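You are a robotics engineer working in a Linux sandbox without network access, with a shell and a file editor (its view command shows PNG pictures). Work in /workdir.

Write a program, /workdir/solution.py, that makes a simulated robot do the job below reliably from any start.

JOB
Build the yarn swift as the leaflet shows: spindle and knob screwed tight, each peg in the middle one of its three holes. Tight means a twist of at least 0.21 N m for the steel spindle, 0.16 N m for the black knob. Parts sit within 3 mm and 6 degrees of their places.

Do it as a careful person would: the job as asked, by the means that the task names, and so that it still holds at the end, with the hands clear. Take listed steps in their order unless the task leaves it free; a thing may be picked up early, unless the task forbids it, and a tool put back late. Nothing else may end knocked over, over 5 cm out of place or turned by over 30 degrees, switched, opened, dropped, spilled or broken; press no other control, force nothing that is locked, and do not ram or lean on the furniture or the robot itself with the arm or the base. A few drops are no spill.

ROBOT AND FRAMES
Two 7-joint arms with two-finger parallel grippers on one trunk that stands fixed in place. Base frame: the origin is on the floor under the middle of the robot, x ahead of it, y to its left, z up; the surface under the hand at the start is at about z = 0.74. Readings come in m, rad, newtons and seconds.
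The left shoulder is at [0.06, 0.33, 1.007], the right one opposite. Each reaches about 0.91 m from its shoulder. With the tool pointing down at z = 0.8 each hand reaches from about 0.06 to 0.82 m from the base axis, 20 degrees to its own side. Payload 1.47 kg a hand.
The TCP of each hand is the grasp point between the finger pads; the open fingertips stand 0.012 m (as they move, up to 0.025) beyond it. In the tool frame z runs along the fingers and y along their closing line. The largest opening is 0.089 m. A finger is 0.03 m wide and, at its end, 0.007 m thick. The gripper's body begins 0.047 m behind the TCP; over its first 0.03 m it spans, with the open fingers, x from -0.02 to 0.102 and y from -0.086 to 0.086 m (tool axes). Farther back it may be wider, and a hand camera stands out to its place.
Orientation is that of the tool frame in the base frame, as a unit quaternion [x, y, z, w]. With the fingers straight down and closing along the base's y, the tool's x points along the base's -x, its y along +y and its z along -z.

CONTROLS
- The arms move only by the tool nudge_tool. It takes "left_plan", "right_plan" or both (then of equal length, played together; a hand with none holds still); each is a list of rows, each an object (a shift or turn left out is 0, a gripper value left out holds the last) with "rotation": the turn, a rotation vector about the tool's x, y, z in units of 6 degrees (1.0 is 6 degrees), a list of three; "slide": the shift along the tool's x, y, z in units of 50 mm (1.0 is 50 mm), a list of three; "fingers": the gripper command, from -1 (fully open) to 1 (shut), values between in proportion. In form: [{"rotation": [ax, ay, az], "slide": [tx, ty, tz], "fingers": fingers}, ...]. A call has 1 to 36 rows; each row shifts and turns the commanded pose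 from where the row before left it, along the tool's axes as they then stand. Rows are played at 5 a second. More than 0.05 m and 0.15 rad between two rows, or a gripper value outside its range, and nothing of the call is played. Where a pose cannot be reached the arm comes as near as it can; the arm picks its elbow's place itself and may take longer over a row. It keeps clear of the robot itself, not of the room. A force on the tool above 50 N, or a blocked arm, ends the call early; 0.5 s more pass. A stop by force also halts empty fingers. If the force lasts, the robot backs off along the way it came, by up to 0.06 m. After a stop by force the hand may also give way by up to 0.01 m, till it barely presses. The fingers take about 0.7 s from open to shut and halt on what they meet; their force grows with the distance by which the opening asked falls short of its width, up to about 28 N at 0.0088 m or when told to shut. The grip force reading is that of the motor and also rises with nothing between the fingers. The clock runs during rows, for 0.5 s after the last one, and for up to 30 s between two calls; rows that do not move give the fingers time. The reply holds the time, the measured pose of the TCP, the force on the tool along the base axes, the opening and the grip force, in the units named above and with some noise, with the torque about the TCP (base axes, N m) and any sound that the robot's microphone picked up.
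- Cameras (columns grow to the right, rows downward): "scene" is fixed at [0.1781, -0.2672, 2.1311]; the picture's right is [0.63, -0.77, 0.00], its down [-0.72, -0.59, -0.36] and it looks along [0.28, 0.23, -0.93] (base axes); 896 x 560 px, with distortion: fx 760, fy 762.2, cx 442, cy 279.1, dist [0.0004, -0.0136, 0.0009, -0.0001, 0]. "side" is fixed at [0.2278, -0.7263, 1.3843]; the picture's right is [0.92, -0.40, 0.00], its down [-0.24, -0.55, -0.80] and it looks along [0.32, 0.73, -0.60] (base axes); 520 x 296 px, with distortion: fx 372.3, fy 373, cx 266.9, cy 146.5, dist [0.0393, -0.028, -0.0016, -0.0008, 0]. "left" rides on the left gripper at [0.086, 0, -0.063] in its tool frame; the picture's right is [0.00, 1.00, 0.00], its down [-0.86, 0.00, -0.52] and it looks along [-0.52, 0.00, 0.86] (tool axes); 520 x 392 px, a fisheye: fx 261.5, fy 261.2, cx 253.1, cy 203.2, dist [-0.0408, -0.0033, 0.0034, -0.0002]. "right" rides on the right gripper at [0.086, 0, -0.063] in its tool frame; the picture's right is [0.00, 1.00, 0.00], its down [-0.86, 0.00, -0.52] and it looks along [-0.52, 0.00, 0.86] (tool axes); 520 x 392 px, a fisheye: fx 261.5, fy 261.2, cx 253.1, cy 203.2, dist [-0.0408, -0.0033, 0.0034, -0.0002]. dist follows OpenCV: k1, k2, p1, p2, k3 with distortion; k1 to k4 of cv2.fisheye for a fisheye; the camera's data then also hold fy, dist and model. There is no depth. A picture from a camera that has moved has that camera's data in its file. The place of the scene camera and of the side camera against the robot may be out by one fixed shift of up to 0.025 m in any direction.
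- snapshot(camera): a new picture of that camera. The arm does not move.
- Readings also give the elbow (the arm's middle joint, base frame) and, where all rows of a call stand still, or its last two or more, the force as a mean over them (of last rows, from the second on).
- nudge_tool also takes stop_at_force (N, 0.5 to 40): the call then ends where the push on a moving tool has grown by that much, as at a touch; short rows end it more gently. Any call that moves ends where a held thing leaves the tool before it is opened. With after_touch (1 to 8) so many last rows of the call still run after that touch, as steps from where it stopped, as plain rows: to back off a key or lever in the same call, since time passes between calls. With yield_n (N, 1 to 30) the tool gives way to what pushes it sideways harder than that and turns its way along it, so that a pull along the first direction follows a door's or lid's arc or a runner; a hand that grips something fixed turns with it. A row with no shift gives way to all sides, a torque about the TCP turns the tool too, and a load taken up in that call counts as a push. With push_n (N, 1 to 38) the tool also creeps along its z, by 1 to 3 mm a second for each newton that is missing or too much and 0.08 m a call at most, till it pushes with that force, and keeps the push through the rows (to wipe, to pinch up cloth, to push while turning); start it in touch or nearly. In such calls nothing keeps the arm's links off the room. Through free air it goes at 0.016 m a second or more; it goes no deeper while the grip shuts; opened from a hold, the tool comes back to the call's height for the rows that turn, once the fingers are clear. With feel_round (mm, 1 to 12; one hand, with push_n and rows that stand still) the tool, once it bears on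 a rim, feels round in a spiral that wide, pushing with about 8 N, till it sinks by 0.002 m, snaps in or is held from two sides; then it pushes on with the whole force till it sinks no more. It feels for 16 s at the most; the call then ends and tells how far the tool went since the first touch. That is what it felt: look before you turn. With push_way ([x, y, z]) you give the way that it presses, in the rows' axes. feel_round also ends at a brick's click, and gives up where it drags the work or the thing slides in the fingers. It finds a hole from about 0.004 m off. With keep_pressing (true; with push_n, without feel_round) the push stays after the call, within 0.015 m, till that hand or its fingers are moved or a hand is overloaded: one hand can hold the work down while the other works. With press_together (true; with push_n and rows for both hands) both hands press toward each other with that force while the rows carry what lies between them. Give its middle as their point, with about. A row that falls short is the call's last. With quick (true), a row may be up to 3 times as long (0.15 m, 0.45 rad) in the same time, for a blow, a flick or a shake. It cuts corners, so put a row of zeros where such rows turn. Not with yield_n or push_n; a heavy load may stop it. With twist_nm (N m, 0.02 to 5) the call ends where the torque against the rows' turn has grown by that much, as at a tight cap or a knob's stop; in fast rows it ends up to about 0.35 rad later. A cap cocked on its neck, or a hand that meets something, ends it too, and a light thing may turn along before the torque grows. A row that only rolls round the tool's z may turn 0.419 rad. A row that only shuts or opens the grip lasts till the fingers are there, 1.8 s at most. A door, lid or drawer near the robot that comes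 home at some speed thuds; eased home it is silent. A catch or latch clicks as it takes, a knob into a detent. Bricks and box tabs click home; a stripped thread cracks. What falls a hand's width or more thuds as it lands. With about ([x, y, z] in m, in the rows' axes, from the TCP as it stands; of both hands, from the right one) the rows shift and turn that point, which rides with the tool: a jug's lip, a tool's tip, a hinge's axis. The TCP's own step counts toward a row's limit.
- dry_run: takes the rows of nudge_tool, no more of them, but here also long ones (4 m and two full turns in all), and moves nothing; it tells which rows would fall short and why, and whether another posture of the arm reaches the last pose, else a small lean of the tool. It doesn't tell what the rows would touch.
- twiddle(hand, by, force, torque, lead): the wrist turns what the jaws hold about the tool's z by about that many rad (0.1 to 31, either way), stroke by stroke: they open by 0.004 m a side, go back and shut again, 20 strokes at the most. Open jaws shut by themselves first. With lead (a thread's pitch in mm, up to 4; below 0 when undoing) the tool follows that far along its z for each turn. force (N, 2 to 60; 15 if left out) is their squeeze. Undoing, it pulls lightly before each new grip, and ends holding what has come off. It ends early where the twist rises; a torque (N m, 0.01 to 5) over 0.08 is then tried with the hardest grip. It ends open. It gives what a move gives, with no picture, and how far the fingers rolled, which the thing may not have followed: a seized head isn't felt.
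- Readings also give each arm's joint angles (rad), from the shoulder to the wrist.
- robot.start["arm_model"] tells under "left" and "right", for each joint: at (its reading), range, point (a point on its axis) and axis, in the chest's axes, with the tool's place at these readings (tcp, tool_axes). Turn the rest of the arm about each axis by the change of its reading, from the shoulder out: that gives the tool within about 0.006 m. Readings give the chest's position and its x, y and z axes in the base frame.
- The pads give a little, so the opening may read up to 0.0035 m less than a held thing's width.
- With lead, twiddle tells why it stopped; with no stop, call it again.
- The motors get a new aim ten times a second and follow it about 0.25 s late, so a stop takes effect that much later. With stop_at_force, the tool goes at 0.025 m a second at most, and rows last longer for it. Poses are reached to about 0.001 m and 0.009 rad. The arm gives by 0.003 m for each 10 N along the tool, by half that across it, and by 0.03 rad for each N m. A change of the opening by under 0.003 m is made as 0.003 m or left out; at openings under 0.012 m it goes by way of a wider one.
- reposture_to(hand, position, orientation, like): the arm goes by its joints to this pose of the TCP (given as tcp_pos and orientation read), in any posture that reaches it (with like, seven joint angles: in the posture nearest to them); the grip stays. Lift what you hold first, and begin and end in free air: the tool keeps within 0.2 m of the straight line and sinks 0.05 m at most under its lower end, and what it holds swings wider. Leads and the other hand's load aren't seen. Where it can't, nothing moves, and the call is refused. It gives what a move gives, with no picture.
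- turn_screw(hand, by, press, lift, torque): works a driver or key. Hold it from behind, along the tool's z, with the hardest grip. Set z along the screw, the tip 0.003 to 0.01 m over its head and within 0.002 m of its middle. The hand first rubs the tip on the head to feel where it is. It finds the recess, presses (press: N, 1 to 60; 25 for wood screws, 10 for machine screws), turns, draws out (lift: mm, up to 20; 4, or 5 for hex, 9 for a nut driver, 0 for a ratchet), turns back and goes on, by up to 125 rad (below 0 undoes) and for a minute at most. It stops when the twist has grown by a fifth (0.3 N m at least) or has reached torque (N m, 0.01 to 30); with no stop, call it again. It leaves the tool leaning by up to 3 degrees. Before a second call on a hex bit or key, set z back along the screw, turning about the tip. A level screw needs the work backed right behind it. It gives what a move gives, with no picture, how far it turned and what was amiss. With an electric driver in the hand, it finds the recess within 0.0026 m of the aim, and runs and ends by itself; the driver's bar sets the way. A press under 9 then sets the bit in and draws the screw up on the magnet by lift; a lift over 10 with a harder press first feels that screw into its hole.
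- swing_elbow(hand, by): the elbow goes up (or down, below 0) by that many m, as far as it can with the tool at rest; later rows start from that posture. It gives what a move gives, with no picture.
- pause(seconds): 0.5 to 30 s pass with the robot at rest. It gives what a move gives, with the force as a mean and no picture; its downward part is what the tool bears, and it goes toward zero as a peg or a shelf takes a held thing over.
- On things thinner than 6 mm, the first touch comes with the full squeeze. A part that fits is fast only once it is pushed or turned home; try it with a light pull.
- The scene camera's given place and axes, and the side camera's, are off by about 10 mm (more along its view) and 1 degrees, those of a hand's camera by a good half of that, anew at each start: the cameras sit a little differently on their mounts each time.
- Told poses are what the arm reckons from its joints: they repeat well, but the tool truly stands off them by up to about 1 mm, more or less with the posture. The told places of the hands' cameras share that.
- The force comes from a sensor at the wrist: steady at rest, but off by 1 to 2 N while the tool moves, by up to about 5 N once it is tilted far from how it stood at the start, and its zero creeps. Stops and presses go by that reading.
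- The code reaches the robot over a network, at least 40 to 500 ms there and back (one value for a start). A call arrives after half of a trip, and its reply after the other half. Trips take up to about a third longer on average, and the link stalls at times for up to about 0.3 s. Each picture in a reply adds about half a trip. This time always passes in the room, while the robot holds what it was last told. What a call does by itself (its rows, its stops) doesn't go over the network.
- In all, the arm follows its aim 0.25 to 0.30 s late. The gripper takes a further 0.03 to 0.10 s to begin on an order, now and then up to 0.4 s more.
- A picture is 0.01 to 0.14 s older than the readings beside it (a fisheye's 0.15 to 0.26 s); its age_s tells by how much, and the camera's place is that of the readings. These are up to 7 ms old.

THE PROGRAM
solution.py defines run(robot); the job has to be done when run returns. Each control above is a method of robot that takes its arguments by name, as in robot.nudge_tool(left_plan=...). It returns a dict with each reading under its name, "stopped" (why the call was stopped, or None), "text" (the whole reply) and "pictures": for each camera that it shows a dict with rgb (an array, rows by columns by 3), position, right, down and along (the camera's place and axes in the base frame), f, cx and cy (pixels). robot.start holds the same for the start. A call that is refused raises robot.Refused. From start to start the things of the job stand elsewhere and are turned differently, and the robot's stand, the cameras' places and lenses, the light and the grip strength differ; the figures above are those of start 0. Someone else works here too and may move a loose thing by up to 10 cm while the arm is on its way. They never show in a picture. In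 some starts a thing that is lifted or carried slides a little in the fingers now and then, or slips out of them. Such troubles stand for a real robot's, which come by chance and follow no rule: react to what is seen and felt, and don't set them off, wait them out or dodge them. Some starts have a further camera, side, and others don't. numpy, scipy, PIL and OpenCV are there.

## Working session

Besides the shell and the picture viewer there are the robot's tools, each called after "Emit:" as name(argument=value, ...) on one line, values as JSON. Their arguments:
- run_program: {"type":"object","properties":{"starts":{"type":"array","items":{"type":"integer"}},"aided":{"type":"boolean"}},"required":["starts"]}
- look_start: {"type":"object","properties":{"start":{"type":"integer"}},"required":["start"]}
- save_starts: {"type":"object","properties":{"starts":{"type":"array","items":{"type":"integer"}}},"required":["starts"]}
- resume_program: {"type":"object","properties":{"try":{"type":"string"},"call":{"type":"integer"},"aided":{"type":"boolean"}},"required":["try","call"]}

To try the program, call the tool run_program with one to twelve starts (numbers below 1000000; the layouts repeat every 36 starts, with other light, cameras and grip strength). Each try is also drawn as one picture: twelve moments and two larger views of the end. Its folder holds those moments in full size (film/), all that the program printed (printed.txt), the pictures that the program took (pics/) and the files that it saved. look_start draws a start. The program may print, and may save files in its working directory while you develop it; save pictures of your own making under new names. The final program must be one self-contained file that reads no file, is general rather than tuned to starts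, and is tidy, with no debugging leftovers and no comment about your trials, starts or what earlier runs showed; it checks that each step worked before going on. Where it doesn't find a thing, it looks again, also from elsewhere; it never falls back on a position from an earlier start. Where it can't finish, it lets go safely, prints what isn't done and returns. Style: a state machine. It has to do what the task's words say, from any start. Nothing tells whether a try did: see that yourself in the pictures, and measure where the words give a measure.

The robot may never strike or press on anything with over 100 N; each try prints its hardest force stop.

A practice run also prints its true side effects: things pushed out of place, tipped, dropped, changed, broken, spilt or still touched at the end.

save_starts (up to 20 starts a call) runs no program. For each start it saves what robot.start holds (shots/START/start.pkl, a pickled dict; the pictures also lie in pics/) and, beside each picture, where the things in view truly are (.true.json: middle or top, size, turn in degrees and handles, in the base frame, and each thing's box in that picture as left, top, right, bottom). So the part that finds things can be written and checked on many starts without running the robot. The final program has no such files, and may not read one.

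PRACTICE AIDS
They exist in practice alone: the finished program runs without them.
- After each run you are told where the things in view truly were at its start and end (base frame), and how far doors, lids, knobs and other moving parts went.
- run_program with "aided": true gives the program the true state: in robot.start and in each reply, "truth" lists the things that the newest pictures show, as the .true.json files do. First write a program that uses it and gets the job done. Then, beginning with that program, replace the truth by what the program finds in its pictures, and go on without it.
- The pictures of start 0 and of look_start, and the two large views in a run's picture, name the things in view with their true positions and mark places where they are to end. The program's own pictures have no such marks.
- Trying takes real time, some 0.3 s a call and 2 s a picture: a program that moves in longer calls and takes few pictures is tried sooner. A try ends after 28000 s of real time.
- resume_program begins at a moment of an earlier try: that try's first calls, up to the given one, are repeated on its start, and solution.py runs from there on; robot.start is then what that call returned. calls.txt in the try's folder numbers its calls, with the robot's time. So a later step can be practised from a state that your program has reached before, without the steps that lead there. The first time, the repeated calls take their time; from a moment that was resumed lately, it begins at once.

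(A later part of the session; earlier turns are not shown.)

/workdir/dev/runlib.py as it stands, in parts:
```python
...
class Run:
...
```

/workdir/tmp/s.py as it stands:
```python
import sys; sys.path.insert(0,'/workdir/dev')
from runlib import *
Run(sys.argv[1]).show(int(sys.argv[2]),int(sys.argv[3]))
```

```bash
cd /workdir; python3 tmp/s.py 033_start67 84 103 | cut -c1-150; python3 - <<'E'
import sys; sys.path.insert(0,'/workdir/dev')
from runlib import *
R=Run('033_start67')
for i in range(84,108):
    if R.log[i][0]=='snapshot': print(i+1,[(t['name'],t['centre'],t['tilt']) for t in R.log[i][2]['truth'] if 'foot' in t['name'] or 'spindle' in t['name']])
E
python3 tmp/s.py 033_start28 $(awk '/SCREW spindle/{print $1-6; exit}' runs/033_start28/notes.txt) 200 | head -14 | cut -c1-150
```

```text
84 nudge l 9 {} t196.3 [458.7 167.4 936.1] F [0.3, 0.8, 0.8] M [-0.01, 0.01, 0.01] w45.4 
85 snap left
86 snap right
87 nudge l 10 {} t200.5 [ 380.4  440.7 1029.7] F [-0.2, 0.3, 0.6] M [-0.03, -0.01, -0.01] w45.4 
88 nudge r 30 {} t207.2 [520.7 -98.9 889.4] F [-0.2, 0.3, -0.3] M [-0.05, -0.02, 0.0] w8.0 
89 snap right
90 nudge r 1 {} t208.2 [ 521.6 -100.7  883. ] F [-0.4, 0.4, -0.3] M [-0.07, -0.05, 0.0] w8.0 
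91 nudge r 3 {} t209.5 [520.7 -99.5 871.4] F [0.0, 0.4, -0.3] M [-0.06, 0.0, 0.0] w8.0 
92 nudge r 3 {} t210.7 [521.8 -99.9 872.2] F [-0.1, 0.3, -0.3] M [-0.05, -0.01, 0.0] w8.0 
93 nudge r 20 {'stop_at_force': 3.0} t215.0 [521.9 -99.4 850.8] F [0.2, 0.3, -0.1] M [-0.05, -0.02, 0.01] w8.0 stopped in row 19 (right hand): the for
94 nudge r 34 {'push_n': 3, 'twist_nm': 0.13} t222.4 [521.9 -99.6 849.9] F [0.1, 0.0, 2.8] M [-0.04, -0.03, 0.02] w8.0 
95 nudge r 14 {'stop_at_force': 1.8} t226.6 [522.2 -98.5 857.8] F [0.0, 0.0, -0.5] M [-0.01, 0.0, 0.0] w8.0 
96 nudge r 5 {'stop_at_force': 6} t228.2 [521.8 -99.6 874.3] F [0.1, 0.4, -0.4] M [-0.06, 0.02, 0.0] w8.0 
97 nudge r 22 {} t233.3 [552.7 -98.  919.6] F [-0.2, 0.0, -0.3] M [0.0, -0.02, 0.0] w8.0 
98 snap right
99 nudge r 17 {} t237.5 [517.  -68.7 919.7] F [0.2, 0.2, -0.3] M [-0.03, 0.02, 0.0] w8.0 
100 snap right
101 nudge r 11 {} t240.8 [520.7 -99.6 890. ] F [-0.1, 0.2, -0.3] M [-0.04, -0.02, 0.0] w8.0 
102 snap right
103 nudge r 1 {'stop_at_force': 6} t242.5 [520.7 -99.6 890. ] F [-0.1, -0.1, -0.3] M [0.0, -0.01, 0.0] w8.0 
85 [('beech foot', [0.521, -0.099, 0.753], 0), ('walnut foot', [0.521, -0.099, 0.753], 0), ('steel spindle', [0.42, 0.099, 0.895], 44)]
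86 [('beech foot', [0.521, -0.099, 0.753], 0), ('walnut foot', [0.521, -0.099, 0.753], 0), ('steel spindle', [0.42, 0.099, 0.895], 44)]
89 [('beech foot', [0.521, -0.099, 0.753], 0), ('walnut foot', [0.521, -0.099, 0.753], 0), ('steel spindle', [0.52, -0.098, 0.845], 1)]
98 [('beech foot', [0.552, -0.099, 0.823], 1), ('walnut foot', [0.552, -0.098, 0.823], 1), ('steel spindle', [0.553, -0.098, 0.875], 1)]
100 [('beech foot', [0.517, -0.069, 0.823], 0), ('walnut foot', [0.517, -0.069, 0.823], 0), ('steel spindle', [0.517, -0.069, 0.875], 0)]
102 [('beech foot', [0.52, -0.099, 0.793], 0), ('walnut foot', [0.52, -0.099, 0.793], 0), ('steel spindle', [0.52, -0.099, 0.845], 0)]
105 [('beech foot', [0.55, -0.099, 0.822], 1), ('walnut foot', [0.55, -0.1, 0.822], 1), ('steel spindle', [0.551, -0.099, 0.875], 1)]
107 [('beech foot', [0.516, -0.07, 0.823], 1), ('walnut foot', [0.516, -0.07, 0.822], 1), ('steel spindle', [0.515, -0.07, 0.875], 1)]
90 nudge r 1 {} t209.6 [518.6 -20.4 883.1] F [-0.1, -0.1, 0.4] M [0.01, -0.01, 0.0] w7.9 
91 nudge r 3 {} t210.9 [519.6 -20.4 872.2] F [0.3, 0.0, 0.4] M [0.0, 0.04, 0.0] w7.9 
92 nudge r 19 {'stop_at_force': 3.0} t213.3 [520.4 -19.4 865.2] F [0.3, 0.0, 0.2] M [-0.04, 0.02, 0.0] w7.9 stopped in row 9 (right hand): the force o
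93 nudge r 1 {} t214.2 [519.3 -20.  869. ] F [0.4, 0.3, 0.3] M [-0.04, 0.05, -0.01] w7.9 
94 nudge r 17 {'stop_at_force': 3.0} t216.2 [521.6 -20.7 865.2] F [0.5, -0.2, 0.4] M [-0.03, 0.05, 0.0] w7.9 stopped in row 7 (right hand): the force 
95 nudge r 1 {} t217.1 [521.3 -20.6 868.9] F [0.2, 0.2, 0.3] M [-0.04, 0.04, -0.01] w7.9 
96 nudge r 17 {'stop_at_force': 3.0} t220.8 [518.5 -19.5 851.3] F [0.3, -0.2, 0.6] M [0.01, 0.03, 0.01] w7.9 stopped in row 16 (right hand): the force
97 nudge r 33 {'push_n': 3, 'twist_nm': 0.13} t228.1 [518.1 -19.5 850.8] F [0.9, 0.2, 3.1] M [0.02, 0.11, 0.04] w7.9 
98 nudge r 14 {'stop_at_force': 1.8} t232.3 [518.7 -19.6 858.4] F [-0.1, -0.6, -0.1] M [0.07, -0.05, 0.01] w7.9 
99 nudge r 5 {'stop_at_force': 6} t234.0 [517.7 -19.7 875.4] F [0.3, -0.2, 0.1] M [0.03, 0.05, -0.01] w7.9 
100 nudge r 29 {} t241.3 [534.5   6.3 921.2] F [0.5, -0.3, -3.4] M [0.03, 0.07, 0.0] w7.9 
101 snap right
102 nudge r 17 {} t245.7 [541.1 -39.1 918.6] F [0.1, 0.0, -3.5] M [0.0, 0.01, 0.0] w7.9 
103 snap rightException ignored on flushing sys.stdout:
BrokenPipeError: [Errno 32] Broken pipe
```

```bash
cd /workdir; for d in runs/029_* runs/031_* runs/033_*; do echo -n "${d:5}: "; awk '/MOUNT peg/{p=1; printf " |%s ", $5} /PRESS peg/{p=0} p && / load /{printf "(%s %s) ", $4,$5} p && / gap /{printf "%.1f ", $3}' $d/notes.txt; echo; done
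```

```text
029_start10:  |2 ([-0.47 0.00) 13.0 -1.2  |3 ([-0.78 -0.02) 12.3 6.1  |4 ([-1.0 0.01) 12.6 -1.4  |1 ([-0.86 -0.02) 13.0 -1.3 
029_start13:  |1 ([-0.09 -0.04) 13.5 -1.0  |2 ([-0.29 -0.04) 12.4 7.2  |3 ([0.13 -0.03) 13.7 6.3  |4 ([0.06 -0.06) 13.1 7.1 
029_start14:  |2 ([-0.31 0.02) 13.1 5.9  |3 ([-0.14 0.05) 13.1 -1.3  |4 ([-0.52 -0.01) 13.1 -1.3  |1 ([-0.36 0.01) 13.6 5.5 
029_start15:  |2 ([-0.36 0.11) 13.1 -1.7  |3 ([0.59 0.14) 13.2 -0.7  |4 ([0.39 0.02) 13.2 -0.3  |1 ([0.73 0.11) 13.7 7.3 
029_start20: 
029_start34:  |2 ([-0.34 -0.00) 12.6 -1.5  |3 ([-0.31 -0.03) 13.4 7.8  |4 ([-0.36 -0.08) 13.5 -0.6  |1 ([-0.14 -0.06) 13.6 -0.7 
029_start6:  |2 ([0.35 -0.05) 12.7 7.8  |3 ([-0.04 -0.06) 12.9 -1.1  |4 ([-0.32 0.02) 13.1 7.3  |1 ([0.02 -0.07) 13.0 5.6 
029_start9:  |2 ([0.00 -0.13) 12.7 7.0  |3 ([-0.15 -0.09) 13.2 6.0  |4 ([-0.32 -0.09) 13.6 7.9  |1 ([-0.66 -0.02) 12.7 -2.4 
031_start18:  |2 ([0.28 -0.14) 13.0 -1.1  |3 ([-0.13 -0.13) 13.6 6.4  |4 ([-0.14 -0.16) 13.2 8.6  |1 ([-0.12 -0.14) 13.1 6.9 
031_start19:  |2 ([0.83 0.07) 12.8 -1.4  |3 ([0.23 0.07) 13.0 -1.1  |4 ([0.77 0.06) 12.9 6.3  |1 ([0.23 0.16) 13.8 7.8 
031_start20:  |2 ([0.22 0.11) 13.1 5.7  |3 ([0.42 -0.06) 13.3 -0.9  |4 ([0.53 0.13) 13.5 -1.3  |1 ([0.66 0.15) 13.8 -0.9 
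031_start23:  |2 ([0.22 0.09) 12.9 4.4  |3 ([0.51 0.15) 13.3 7.3  |4 ([0.24 0.04) 13.2 8.2  |1 ([0.33 0.22) 13.6 -0.3 
031_start24:  |1 ([0.20 -0.17) 12.9 7.2  |2 ([0.18 -0.05) 12.6 5.5  |3 ([0.32 -0.11) 13.3 6.9  |4 ([-0.09 -0.12) 13.0 8.6 
031_start26:  |4 ([1.2 -0.02) 11.2 ([0.15 -0.03) 6.0  |1 ([-0.43 -0.02) 12.7 8.2  |2 ([-0.45 0.08) 13.3 13.7 13.2 7.5  |3 ([0.39 0.07) 13.6 6.6 
031_start27:  |2 ([0.28 0.03) 12.9 -1.4  |3 ([0.20 -0.04) 12.5 7.0  |4 ([-0.65 -0.03) 13.1 -1.1  |1 ([0.26 -0.22) 13.3 -1.2 
031_start28: 
031_start29: 
031_start30:  |2 ([1.2 -0.19) 12.6 5.5  |3 ([-0.04 -0.16) 13.0 7.5  |4 ([0.60 0.10) 13.1 6.0  |1 ([0.27 0.02) 12.7 6.2 
031_start32:  |1 ([-0.17 -0.07) 12.6 5.6  |2 ([-0.59 0.06) 12.8 -2.0  |3 ([-0.16 0.12) 13.5 -1.4  |4 ([-0.30 0.18) 13.6 6.1 
031_start35: 
033_start28:  |1 ([-0.37 -0.08) 13.2 6.5  |2 ([-0.06 -0.07) 13.4 6.5  |3 ([0.06 0.06) 13.7 4.0  |4 ([-0.28 -0.02) 13.1 4.8 
033_start29:  |2 ([0.10 -0.07) 12.8 5.9  |3 ([0.47 -0.07) 13.2 6.1  |4 ([-0.42 -0.13) 12.8 -1.3  |1 ([-0.60 0.19) 13.2 4.6 
033_start35:  |2 ([0.57 -0.07) 15.3 ([0.75 0.01) 6.6  |3 ([0.13 0.03) 20.5 ([-0.04 -0.12) -0.3  |4 ([-0.42 0.03) 13.4 -1.2  |1 ([0.19 -0.07) 13.2 6.6 
033_start36:  |1 ([-0.46 0.03) 13.1 6.5  |2 ([-0.04 0.03) 13.0 -1.3  |3 ([-0.30 -0.00) 13.6 6.2  |4 ([0.36 -0.01) 13.1 -1.1 
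033_start39:  |2 ([-1.3 -0.09) 9.2 ([2.0 0.08) 13.3 -0.9  |3 ([0.11 -0.08) 13.0 -0.8  |4 ([0.04 -0.03) 13.0 -1.1  |1 ([0.32 -0.02) 13.5 5.8 
033_start43:  |4 ([-0.25 -0.02) 12.7 7.7  |1 ([-0.50 -0.04) 13.2 -0.9  |2 ([-0.22 -0.04) 13.3 6.5  |3 ([-1.2 -0.07) 13.1 13.4 13.1 12.6 12.7 12.1 11.4  |3 ([0.45 -0.37) 13.7 14.4 14.5 14.1 13.9 14.0 12.8 12.4 11.9  |3 ([-0.12 -0.31) 14.3 14.1 14.4 13.8 14.0 12.9 12.3 
033_start47:  |2 ([-0.07 -0.29) 13.1 7.7  |3 ([1.2 -0.08) 14.5 0.1  |4 ([-0.34 -0.03) 13.1 13.2 12.9 6.6  |1 ([0.50 -0.11) 13.4 6.9 
033_start48:  |4 ([-0.13 -0.14) 12.8 4.3  |1 ([-0.63 0.02) 13.2 -1.3  |2 ([-0.30 -0.02) 13.2 6.1  |3 ([-0.01 0.06) 14.0 0.3 
033_start58:  |2 ([0.37 -0.22) 12.9 -1.4  |3 ([-0.17 -0.18) 12.9 6.4  |4 ([0.05 -0.10) 13.1 5.3  |1 ([-0.17 -0.21) 13.6 7.2 
033_start61:  |2 ([0.40 -0.05) 13.0 6.7  |3 ([-0.33 0.01) 15.9 ([-0.39 0.04) 8.7  |4 ([0.17 0.06) 13.1 -1.4  |1 ([0.01 0.07) 13.3 5.8 
033_start67: 
033_start69:  |1 ([-0.01 -0.04) 13.0 0.8  |2 ([-0.11 -0.02) 13.0 4.2  |3 ([-0.90 -0.01) 13.2 13.2 13.7 12.8 13.2 13.3 12.9 12.6 12.0 11.3  |3 ([0.85 0.07) 12.7 -1.7  |4 ([-0.12 -0.04) 13.6 -0.8 
```

```bash
cd /workdir; ls; wc -l src/*.py; cat src/f_skills.py
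```

```text
dev
pics
runs
shots
solution.py
src
start0
tmp
   312 src/a_geometry.py
   556 src/b_vision.py
   203 src/c_arms.py
   315 src/d_plan.py
   322 src/e_scene.py
   444 src/f_skills.py
   421 src/g_machine.py
  2573 total


# ---------------------------------------------------------------------------------------------
# Skills
# ---------------------------------------------------------------------------------------------

# Camera places, headings and tilts for the left hand; the right hand's are their mirror images.
SURVEY = (((0.68, 0.30, 1.11), 180, -22), ((0.55, 0.14, 1.07), -90, -15),
          ((0.55, 0.06, 1.07), 90, -15), ((0.50, 0.22, 1.05), 25, -10))
PARK = np.array([0.38, 0.44, 1.03])
TOUCH = 3.0
PEG_PUSH = 9.0
SAG = 0.2 * MM
PECKS = np.array([(-0.3, 0), (-1.2, 0), (0.8, 0), (-0.3, 1), (-0.3, -1), (-2.1, 0), (1.7, 0),
                  (-1.2, 1), (-1.2, -1), (0.8, 1), (0.8, -1)]) * 1.2 * MM
PALM = 47 * MM
STROKE_END = 150 * DEG
TIGHTENING_STROKE = 0.8
SNUG, AMPLE_TWIST, HARDEST_TWIST = 0.13, 0.235, 0.36
GIVE = 0.3 * MM
PRESSES = ((12, 0.6 * MM), (22, 0.6 * MM), (32, 2.5 * MM), (38, 0.0))
ROTOR = ("beech arm", "walnut arm", "peg 1", "peg 2", "peg 3", "peg 4")


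@dataclass
class Load:
    """A part in a hand. The body's pose is in the tool frame; hanging: the upward force read as it hangs free."""
    body: Body
    grip: Grip
    hanging: float = 0.0


class Hands:
    """Moves, looks, grips and releases, and keeps the scene up to date."""

    def __init__(self, robot):
        self.rig, self.scene = Rig(robot), Scene()
        self.loads, self.anchors, self.parked = {}, {}, set()
        self.openings = dict.fromkeys(HANDS, WIDEST)
        self.attempt, self.failures = None, Counter()

    def carried(self):
        return {hand: load.body.at(self.rig.pose(hand) @ load.body.pose) for hand, load in self.loads.items()}

    def planner(self, hand=None, targets=(), extra=()):
        """A planner for one hand, which minds the other, or for either. targets: loose parts or step names."""
        bodies = self.scene.bodies(but=targets) + list(extra)
        if hand and OTHER[hand] not in self.parked:
            bodies += [self.rig.gripper(OTHER[hand])] + [body for owner, body in self.carried().items() if owner != hand]
        built = self.scene.swift.bodies() if self.scene.swift else {}
        targets = [built.get(target, target) for target in targets if target in built or isinstance(target, Body)]
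        return Planner(self.rig.arms, np.vstack([self.scene.clutter] + [body.skin() for body in bodies]), targets, self.failures)

    def outline_points(self, hand, opening=0.0):
        points = gripper(max(self.rig.opening(hand), opening)).skin
        return np.vstack([points, self.loads[hand].body.skin()]) if hand in self.loads else points

    def travel(self, hand, goal, opening=None, rest=0):
        """Goes over everything to the goal, and sets the fingers on the way."""
        rig, start = self.rig, self.rig.pose(hand)
        low = hand in self.loads and not self.scene.missing(list(self.carried().values()))
        floor = TABLE + (0.04 if low else 0.12) * (norm((goal - start)[:2, 3]) > 0.06)
        rows = rig.rows(hand, self.planner(hand).route(hand, start, goal, self.outline_points(hand, opening or 0.0), floor))
        if opening is not None:
            rows.insert(len(rows) // 2, {**STILL, **fingers_row(opening)})
            self.openings[hand] = opening
        self.parked.discard(hand)
        rig.play(hand, rows + [STILL] * rest)
        if not rig.is_at(hand, goal, 6 * MM, 3 * DEG):
            note("travel fell short", hand, (goal - rig.pose(hand))[:3, 3] * 1000, rig.readings[f"{hand}_joint angles"])  #DEV
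            here, there = (rig.arms[hand].drawn_in(moved(tool, max(PARK[2] - tool[2, 3], 0) * UP)) for tool in (rig.pose(hand), goal))
            rig.move(hand, here)
            rig.reposture(hand, there)
            rig.move(hand, goal, rest=3)
            if not rig.is_at(hand, goal, 6 * MM, 3 * DEG):
                raise Mishap(f"the {hand} hand did not get to its goal")

    def parking(self, hand):
        return self.rig.arms[hand].upright(PARK * [1, SIDE[hand], 1])

    def park(self, hand):
        if hand not in self.parked:
            self.travel(hand, self.parking(hand))
            if self.rig.has_drifted(hand):
                self.rig.reposture(hand, self.parking(hand))
            self.parked.add(hand)

    def survey(self):
        """Views of the whole table from both hands, which start and end empty and parked."""
        rig, views = self.rig, []
        for hand in HANDS:
            rig.set_fingers(hand, WIDEST)
            self.parked.discard(hand)
            for place, heading, tilt in SURVEY:
                tool = pointing_down(SIDE[hand] * heading * DEG, tilt * DEG)
                rig.reposture(hand, moved(tool, np.array(place) * [1, SIDE[hand], 1] - apply(tool, rig.mounts[hand][:3, 3])))
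                rig.call("pause", seconds=0.5)
                views.append(rig.look(hand))
            rig.reposture(hand, self.parking(hand))
            self.parked.add(hand)
        return views

    def look_at(self, place, count):
        """Views of a place from different sides. A hand with a load looks past it, so as not to carry it far."""
        views, hands, opening = [], list(self.loads) or HANDS, None if self.loads else WIDEST
        for _ in range(count):
            headings = [attitude_of(view.tool)[0] for view in views]
            hand, tool = self.planner().viewpoint(place, hands, self.outline_points(hands[0], opening or 0.0), headings)
            self.park(OTHER[hand])
            self.travel(hand, tool, opening, rest=3)
            views.append(self.rig.look(hand, self.carried().values()))
        return views

    def sight_part(self, body, view):
        """Refits a loose part, or the block that it stands in, and gives the part's pose."""
        scene = self.scene
        seen = scene.fixtures["block"] if body in scene.socketed else body
        match = fit(seen, [view], scene.bodies(), LYING, reaches=(5, 4, 3, 3) if seen.kind == "spindle" else (8, 5, 3, 3))
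        truth_note(self.rig, match.body)  #DEV
        note("sight", seen.kind, (match.body.place - seen.place) * 1000, match.share, match.count)  #DEV
        if not match:
            scene.remove(seen)
            raise Mishap(f"the {seen.kind} is not where it was")
        scene.move(seen, match.body.pose)
        return body.pose

    def sight_swift(self, views):
        swift = self.scene.swift
        before = swift.centre  #DEV
        swift.lost = not swift.locate(views, self.scene.around_swift() + list(self.carried().values()))
        note("swift", (swift.centre - before) * 1000, np.degrees(list(swift.yaws.values())))  #DEV
        if swift.lost:
            raise Mishap("the swift is not where it was")

    def fit_slid(self, hand, views):
        """The best fit of the part in the hand, from wherever it may have slid or tipped between the pads."""
        tool, load = views[0].grippers[HANDS.index(hand)].pose, self.loads[hand].body
        down = unit(tool[2, 1] * tool[:3, 1] - UP)
        axes = np.c_[np.cross(tool[:3, 1], down), tool[:3, 1], down]
        spread = (0.3, 0.2, 4, 0.2, 3, 0.2) if len(views) == 1 else (4, 0.5, 4, 0.5, 4, 0.5)
        guesses = [load.at(moved(tool @ turn(y=tip * DEG), drop * MM * down) @ load.pose)
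                   for drop in (0, 4, 8, 13, 18) for tip in ((0, -6, 6, -14, 14) if load.shape.radius > 0.03 else (0,))]
        return max((fit(guess, views, self.scene.bodies(), spread, axes, (6, 4, 3, 3)) for guess in guesses),
                   key=lambda slid: slid.merit - 0.5 * norm(rotation_between(tool @ load.pose, slid.body.pose)))

    def sight_load(self, hand, views, may_have_slid=True):
        """Refits the part in the hand to a view from that hand, or to one from each. Gives the match."""
        tool, load = views[0].grippers[HANDS.index(hand)].pose, self.loads[hand].body
        spread = (0.8, 0.2, 0.1, 0.2, 0.4, 0.2) if len(views) == 1 else (1, 0.4, 1, 0.4, 1.5, 0.4)
        match = fit(load.at(tool @ load.pose), views, self.scene.bodies(), spread, tool[:3, :3], (5, 4, 3, 3))
        if may_have_slid and match.share < 0.9:
            slid = self.fit_slid(hand, views)
            note("slid?", match.share, match.count, match.shown, slid.share, slid.count, slid.shown)  #DEV
            if slid and slid.share > match.share + 1.2 / np.sqrt(slid.shown):
                match = slid
        held = load.at(tool @ load.pose)  #DEV
        truth_note(self.rig, match.body)  #DEV
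        note("load", len(views), (match.body.middle - held.middle) @ tool[:3, :3] * 1000, np.degrees(rotation_between(held.pose, match.body.pose)), match.share, match.count)  #DEV
        if match:
            load.pose = inverse(tool) @ match.body.pose
        return match

    def shut(self, hand, width):
        self.rig.set_fingers(hand, 0.0)
        note("grip", self.rig.opening(hand) * 1000, self.rig.readings[f"{hand}_grip_force"], self.rig.force(hand))  #DEV
        self.check_grip(hand, width)

    def check_grip(self, hand, width):
        if not -4.5 * MM < self.rig.opening(hand) - width < 2.5 * MM:
            raise Mishap("the fingers did not close on the part")

    def reach(self, stance, part_pose, sight):
        """Looks from above and goes down around a part. sight(view) gives the part's pose; so does this."""
        rig, hand, tool = self.rig, stance.hand, stance.tool(part_pose)
        self.attempt = hand, stance.grip
        hover = max(HOVER, self.planner(hand).bare.rise(apply(tool, gripper(stance.opening).skin)) + 0.016)
        self.travel(hand, rig.arms[hand].drawn_in(moved(tool, hover * UP)), stance.opening, rest=3)
        part_pose = sight(rig.look(hand))
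        tool = stance.tool(part_pose)
        above = rig.arms[hand].drawn_in(moved(tool, hover * UP))
        if rig.play(hand, rig.rows(hand, [above] + straight(above, tool, 5 * MM)) + [STILL] * 2, stop_at_force=4):
            raise Mishap("the hand touched something on its way down")
        if not rig.is_at(hand, tool, 0.8 * MM, 1 * DEG):
            rig.move(hand, tool, rest=2)
        if not rig.is_at(hand, tool, 3 * MM, 3 * DEG):
            raise Mishap(f"the {hand} hand did not get down to the part")
        return part_pose

    def release(self, hand, opening=None, way=0.06 * UP):
        """Opens, unless told otherwise as wide as the hand came, and draws back."""
        rig = self.rig
        self.loads.pop(hand, None)
        self.anchors.pop(hand, None)
        path = straight(rig.pose(hand), moved(rig.pose(hand), way), 0.015)
        rig.play(hand, [fingers_row(opening or self.openings[hand])] + rig.rows(hand, path) + [STILL] * 3)

    def back_off(self, hand):
        """Rises clear of the work. Only a part that comes along freely stays in the hand."""
        rig = self.rig
        if hand in self.loads and rig.opening(hand) > self.loads[hand].grip.width - 4.5 * MM:
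            rise = self.planner(hand).bare.rise(apply(rig.pose(hand), self.outline_points(hand)), 2)
            if not rig.move(hand, moved(rig.pose(hand), max(rise + 0.01, 0.0) * UP), 4 * MM, stop_at_force=6):
                return
        self.release(hand)

    def take_up(self, stance, body, part_pose):
        """Notes a part as held; the fingers have centred it."""
        x, _, z = (inverse(self.rig.pose(stance.hand)) @ stance.tool(part_pose))[:3, 3]
        self.loads[stance.hand] = Load(body.at(shift(x, 0, z) @ inverse(stance.grip.tool)), stance.grip)

    def pick(self, body, stance):
        hand = stance.hand
        self.park(OTHER[hand])
        part_pose = self.reach(stance, body.pose, lambda view: self.sight_part(body, view))
        self.scene.remove(body)
        self.shut(hand, stance.grip.width)
        self.take_up(stance, body, part_pose)
        self.rig.move(hand, moved(self.rig.pose(hand), 0.03 * UP), 0.008)

    def hand_over(self, transfer):
        rig, giver, receiver = self.rig, transfer.take.hand, transfer.receiver
        self.travel(giver, transfer.meeting @ inverse(self.loads[giver].body.pose))
        self.travel(receiver.hand, receiver.tool(transfer.meeting) @ shift(z=-STANDOFF), receiver.opening, rest=3)
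        self.sight_load(giver, [rig.look(hand) for hand in HANDS])
        held = self.carried()[giver]
        tool = receiver.tool(held.pose)
        standoff = tool @ shift(z=-STANDOFF)
        path = straight(rig.pose(receiver.hand), standoff, 5 * MM) + straight(standoff, tool, 5 * MM)
        try:
            if rig.play(receiver.hand, rig.rows(receiver.hand, path) + [STILL] * 2, stop_at_force=4):
                raise Mishap("the hand touched the part that it was to take over")
            rig.move_exactly(receiver.hand, tool)
            self.shut(receiver.hand, receiver.grip.width)
        except Mishap:
            self.release(receiver.hand, way=(standoff - rig.pose(receiver.hand))[:3, 3])
            raise
        self.take_up(receiver, held, held.pose)
        self.release(giver, self.loads[giver].grip.width + 0.016, -STANDOFF * rig.pose(giver)[:3, 2])
        self.sight_load(receiver.hand, [rig.look(hand) for hand in HANDS])
        self.park(giver)

    def steady(self):
        """Takes a hand that holds the swift back to its pose; it gives way at each touch of the other."""
        for hand, anchor in self.anchors.items():
            if not self.rig.is_at(hand, anchor, 0.7 * MM, 1 * DEG):
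                self.rig.move(hand, anchor, 2 * MM, rest=1)

    def lower(self, hand, goal, rim=0.0, force=TOUCH):
        """Sinks until the load bears, slowly past a rim so high over the goal. Gives how high it stops."""
        self.steady()
        heights = [(self.rig.pose(hand) - goal)[2, 3]]
        while heights[-1] > -(4 + 0.65 * force) * MM:
            near = min(abs(heights[-1] - rim), abs(heights[-1])) < 8 * MM
            heights.append(heights[-1] - (1.5 if near else 5) * MM)
        self.rig.play(hand, self.rig.rows(hand, [moved(goal, height * UP) for height in heights]), stop_at_force=force)
        return (self.rig.pose(hand) - goal)[2, 3]

    def put_down(self, stance, part_pose):
        """Sets the load on the table; gives it as it lies there."""
        hand, goal = stance.hand, part_pose @ stance.variant
        load = self.loads[hand]
        self.travel(hand, moved(goal @ inverse(load.body.pose), 0.045 * UP), rest=3)
        self.sight_load(hand, [self.rig.look(hand)])
        tool = goal @ inverse(load.body.pose)
        self.rig.move(hand, moved(tool, 0.04 * UP))
        gap = self.lower(hand, tool)
        note("put", gap * 1000)  #DEV
        if not -5.5 * MM < gap < 9 * MM:
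            self.scene.avoid(load.body.at(goal))
            raise Mishap(f"the {load.body.kind} does not come to rest on the table there")
        self.release(hand, stance.opening)
        return load.body.at(part_pose @ stance.variant)

    def aim(self, step, view):
        """The step's seat, by the part that takes it as this view shows it."""
        self.sight_swift([view])
        swift, others = self.scene.swift, self.scene.bodies(but=[step.on]) + list(self.carried().values())
        base = swift.bodies()[step.on]
        match = fit(base, [view], others, (0.8, 0.8, 0, 0, 0, 0.5 if step.on in BARS else 0), reaches=(3, 3, 3))
        truth_note(self.rig, match.body)  #DEV
        note("aim", step.on, (match.body.place - base.place) * 1000, match.share, match.count)  #DEV
        return (match.body.pose @ inverse(base.pose) if match else np.eye(4)) @ swift.seat(step)

    def line_up(self, hand, step, variant):
        """Looks at the load and at what takes it. Gives the view and the load's pose at home."""
        rig, load = self.rig, self.loads[hand]
        aside = shift(y=0.04 if step.kind in ARMS else 0.0)
        lookout = self.scene.swift.seat(step) @ variant @ aside @ inverse(load.body.pose)
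        self.travel(hand, moved(lookout, (step.entry - step.home + 0.025) * UP), rest=3)
        load.hanging, view = rig.force(hand)[2], rig.look(hand)
        if self.sight_load(hand, [view]).refuted:
            raise Mishap(f"the {step.kind} is askew in the fingers")
        return view, self.aim(step, view) @ variant

    def peck(self, hand, goal, rim, force, aside, afresh):
        """Sinks the load toward its goal from just over a rim. Gives how high it stops."""
        rig, tool = self.rig, goal @ inverse(self.loads[hand].body.pose)
        tool = moved(tool, tool[:3, :2] @ aside * [1, 1, 0])
        if afresh:
            rig.move(hand, moved(tool, (rim + 18 * MM) * UP))
            rig.move_exactly(hand, moved(tool, (rim + 7 * MM) * UP))
        else:
            rig.move(hand, moved(rig.pose(hand), 4 * MM * UP))
        gap = self.lower(hand, tool, rim, force)
        note("gap", gap * 1000, rig.force(hand))  #DEV
        if gap < -5 * MM:
            raise Mishap("it meets nothing at its place")
        return gap

    def gauge(self, hand, view, early):
        """Corrects the load by a touch on a rim that came so much too early. Gives the correction."""
        if not 1.5 * MM < abs(early) < 9 * MM:
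            return 0.0
        load = self.loads[hand].body
        load.pose = moved(load.pose, -early * view.tool[2, :3])
        note("gauge", early * 1000)  #DEV
        self.sight_load(hand, [view], may_have_slid=False)
        return early

    def let_in(self, hand, step, variant):
        """Lowers the load into or over what takes it; where it meets a rim, it tries again a little aside.

        A peg first feels the arm beside its hole, since it goes in only a little way.
        """
        view, seat = self.line_up(hand, step, variant)
        is_peg, free_way = step.kind == "peg", step.entry - step.home - step.drive
        goal, rim = (seat, step.drive) if is_peg else (moved(seat, step.drive * UP), free_way)
        force = PEG_PUSH if is_peg else TOUCH
        slack = 9 * MM if step.kind in ("spacer", "ring", "beech arm") else 3.5 * MM
        beside = moved(goal, 11 * MM * self.scene.swift.seat(step)[:3, 0])
        gap = self.peck(hand, beside if is_peg else goal, rim, force, PECKS[0], True)
        if gap < slack and not is_peg:
            return
        correction = self.gauge(hand, view, gap + SAG * force - rim)
        gap -= correction
        afresh = is_peg or bool(correction)
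        slack = gap - 1.7 * MM if is_peg else slack
        for k, aside in enumerate(PECKS[0 if afresh else 1:]):
            gap = self.peck(hand, goal, gap, force, aside, afresh and k == 0)
            if gap < slack:
                return
        raise Mishap("it does not go home")

    def press(self, hand, seat):
        """Takes a peg that stands in its hole by the neck and pushes it home with the palm. Gives the gap that is left.

        The other hand bears down on the arm's far end in step, so that the arm stays level.
        """
        rig, arm, holder = self.rig, self.rig.arms[hand], OTHER[hand]
        home = arm.upright(seat[:3, 3] + (2 * SHAPES["peg"].middle[2] - PALM) * UP, arm.twist(rig.pose(hand)))

        def feel(expected):
            over = moved(home, (expected + 8 * MM) * UP)
            rig.play(hand, [fingers_row(0.026)] + rig.rows(hand, straight(rig.pose(hand), over, 5 * MM)))
            return self.lower(hand, home, expected)

        gap = feel(0.012)
        note("touch", gap * 1000)  #DEV
        for force, good in PRESSES:
            rig.set_fingers(hand, 0.0)
            rig.shift_both({hand: home[:3, 3] - force * GIVE * UP, holder: self.anchors[holder][:3, 3] - 0.6 * force * GIVE * UP},
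                           1.5 * MM, stop_at_force=40)
            note("press", force, (rig.pose(hand) - home)[:3, 3] * 1000, (rig.pose(holder) - self.anchors[holder])[2, 3] * 1000, rig.force(hand), rig.force(holder))  #DEV
            pressed = (rig.pose(hand) - home)[2, 3] + 1.3 * MM
            gap = min(feel(pressed), pressed)
            note("touch", gap * 1000)  #DEV
            if gap < good:
                break
        return gap

    def has_caught(self, hand, load):
        """Tries a screw with a light pull."""
        rig, start = self.rig, self.rig.pose(hand)
        caught = (rig.move(hand, moved(start, 8 * MM * UP), 0.7 * MM, rest=2, stop_at_force=1.8)
                  or rig.force(hand)[2] < load.hanging - 1.0)
        note("pull", caught, (rig.pose(hand) - start)[2, 3] * 1000, rig.force(hand)[2] - load.hanging)  #DEV
        if caught:
            rig.move(hand, moved(start, 1 * MM * UP), 1.5 * MM)
        return caught

    def screw_in(self, hand, step):
        """Runs the load down its thread, stroke by stroke, until it bears."""
        rig, arm, swift = self.rig, self.rig.arms[hand], self.scene.swift
        held, load, gap = self.carried()[hand], self.loads[hand], swift.fitted[step]
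        start = held.pose @ load.grip.tool
        needed, turned = gap / PITCH * 2 * np.pi + 1.0, arm.twist(start) + STROKE_END
        self.turn_about(hand, held.place, -turned, ROW_TURN, push_n=3, twist_nm=SNUG)
        note("stroke", turned, (rig.pose(hand) - start)[:3, 3] * 1000, rig.force(hand))  #DEV
        if not self.has_caught(hand, load):
            del swift.fitted[step]
            raise Mishap("its thread has not caught")
        del self.loads[hand]
        while True:
            swift.add(step, max(1 - turned / needed, 0) * gap)
            regrip = arm.upright(start[:3, 3] + (swift.fitted[step] - gap) * UP, arm.twist(rig.pose(hand)))
            rig.play(hand, [fingers_row(load.grip.width + 0.012)] + rig.rows(hand, straight(rig.pose(hand), regrip, 5 * MM))
                     + rig.roll_rows(arm.twist(regrip) - STROKE_END) + [STILL, fingers_row(0.0)])
            self.check_grip(hand, load.grip.width)
            angle = min(arm.twist(rig.pose(hand)) + STROKE_END, max(needed - turned, 0.5))
            seated = rig.play(hand, rig.roll_rows(angle), push_n=3, twist_nm=SNUG)
            turned += angle
            note("stroke", turned, (rig.pose(hand) - start)[:3, 3] * 1000, rig.force(hand), rig.readings[f"{hand}_moment"][2], seated)  #DEV
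            if seated or turned > needed - 0.5:
                swift.add(step)
                return

    def reach_swift(self, stance, name):
        """Goes down around a fitted part, and gives its pose."""
        def sight(view):
            self.sight_swift([view])
            return self.scene.swift.bodies()[name].pose

        return self.reach(stance, self.scene.swift.bodies()[name].pose, sight)

    def hold_swift(self, stance, name):
        self.reach_swift(stance, name)
        self.shut(stance.hand, stance.grip.width)
        self.anchors[stance.hand] = self.rig.pose(stance.hand)

    def tighten(self, stance, step):
        """Turns a screw on, stroke by stroke, until two strokes end with a twist to spare. Gives the lesser of the best two."""
        rig, hand, twists = self.rig, stance.hand, [0.0, 0.0]
        self.reach_swift(stance, step.name)
        centre, start = self.scene.swift.centre, rig.pose(hand)
        zero = rig.torque(hand, centre)
        for _ in range(16):
            self.shut(hand, stance.grip.width)
            if self.turn_about(hand, centre, -TIGHTENING_STROKE, 0.04, twist_nm=HARDEST_TWIST):
                twists.append(0.8 * HARDEST_TWIST)
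            else:
                twists.append(rig.torque(hand, centre) - zero)
            note("torque", twists[-1], zero, np.degrees(norm(rotation_between(start, rig.pose(hand)))), yaw_note(rig, hand))  #DEV
            if sorted(twists)[-2] > AMPLE_TWIST:
                break
            rig.play(hand, [fingers_row(stance.opening)] + rig.rows(hand, straight(rig.pose(hand), start, 5 * MM)) + [STILL])
        self.release(hand)
        return sorted(twists)[-2]

    def turn_about(self, hand, centre, angle, step, **options):
        """Turns the tool about the upright line through centre, at the height of the TCP."""
        tool, count = self.rig.pose(hand), int(abs(angle) / step) + 1
        about = apply(inverse(tool), np.r_[centre[:2], tool[2, 3]])
        rows = [{"rotation": (UP @ tool[:3, :3] * angle / count / (6 * DEG)).tolist()}] * count
        return self.rig.play(hand, rows, about=about.tolist(), **options)
```

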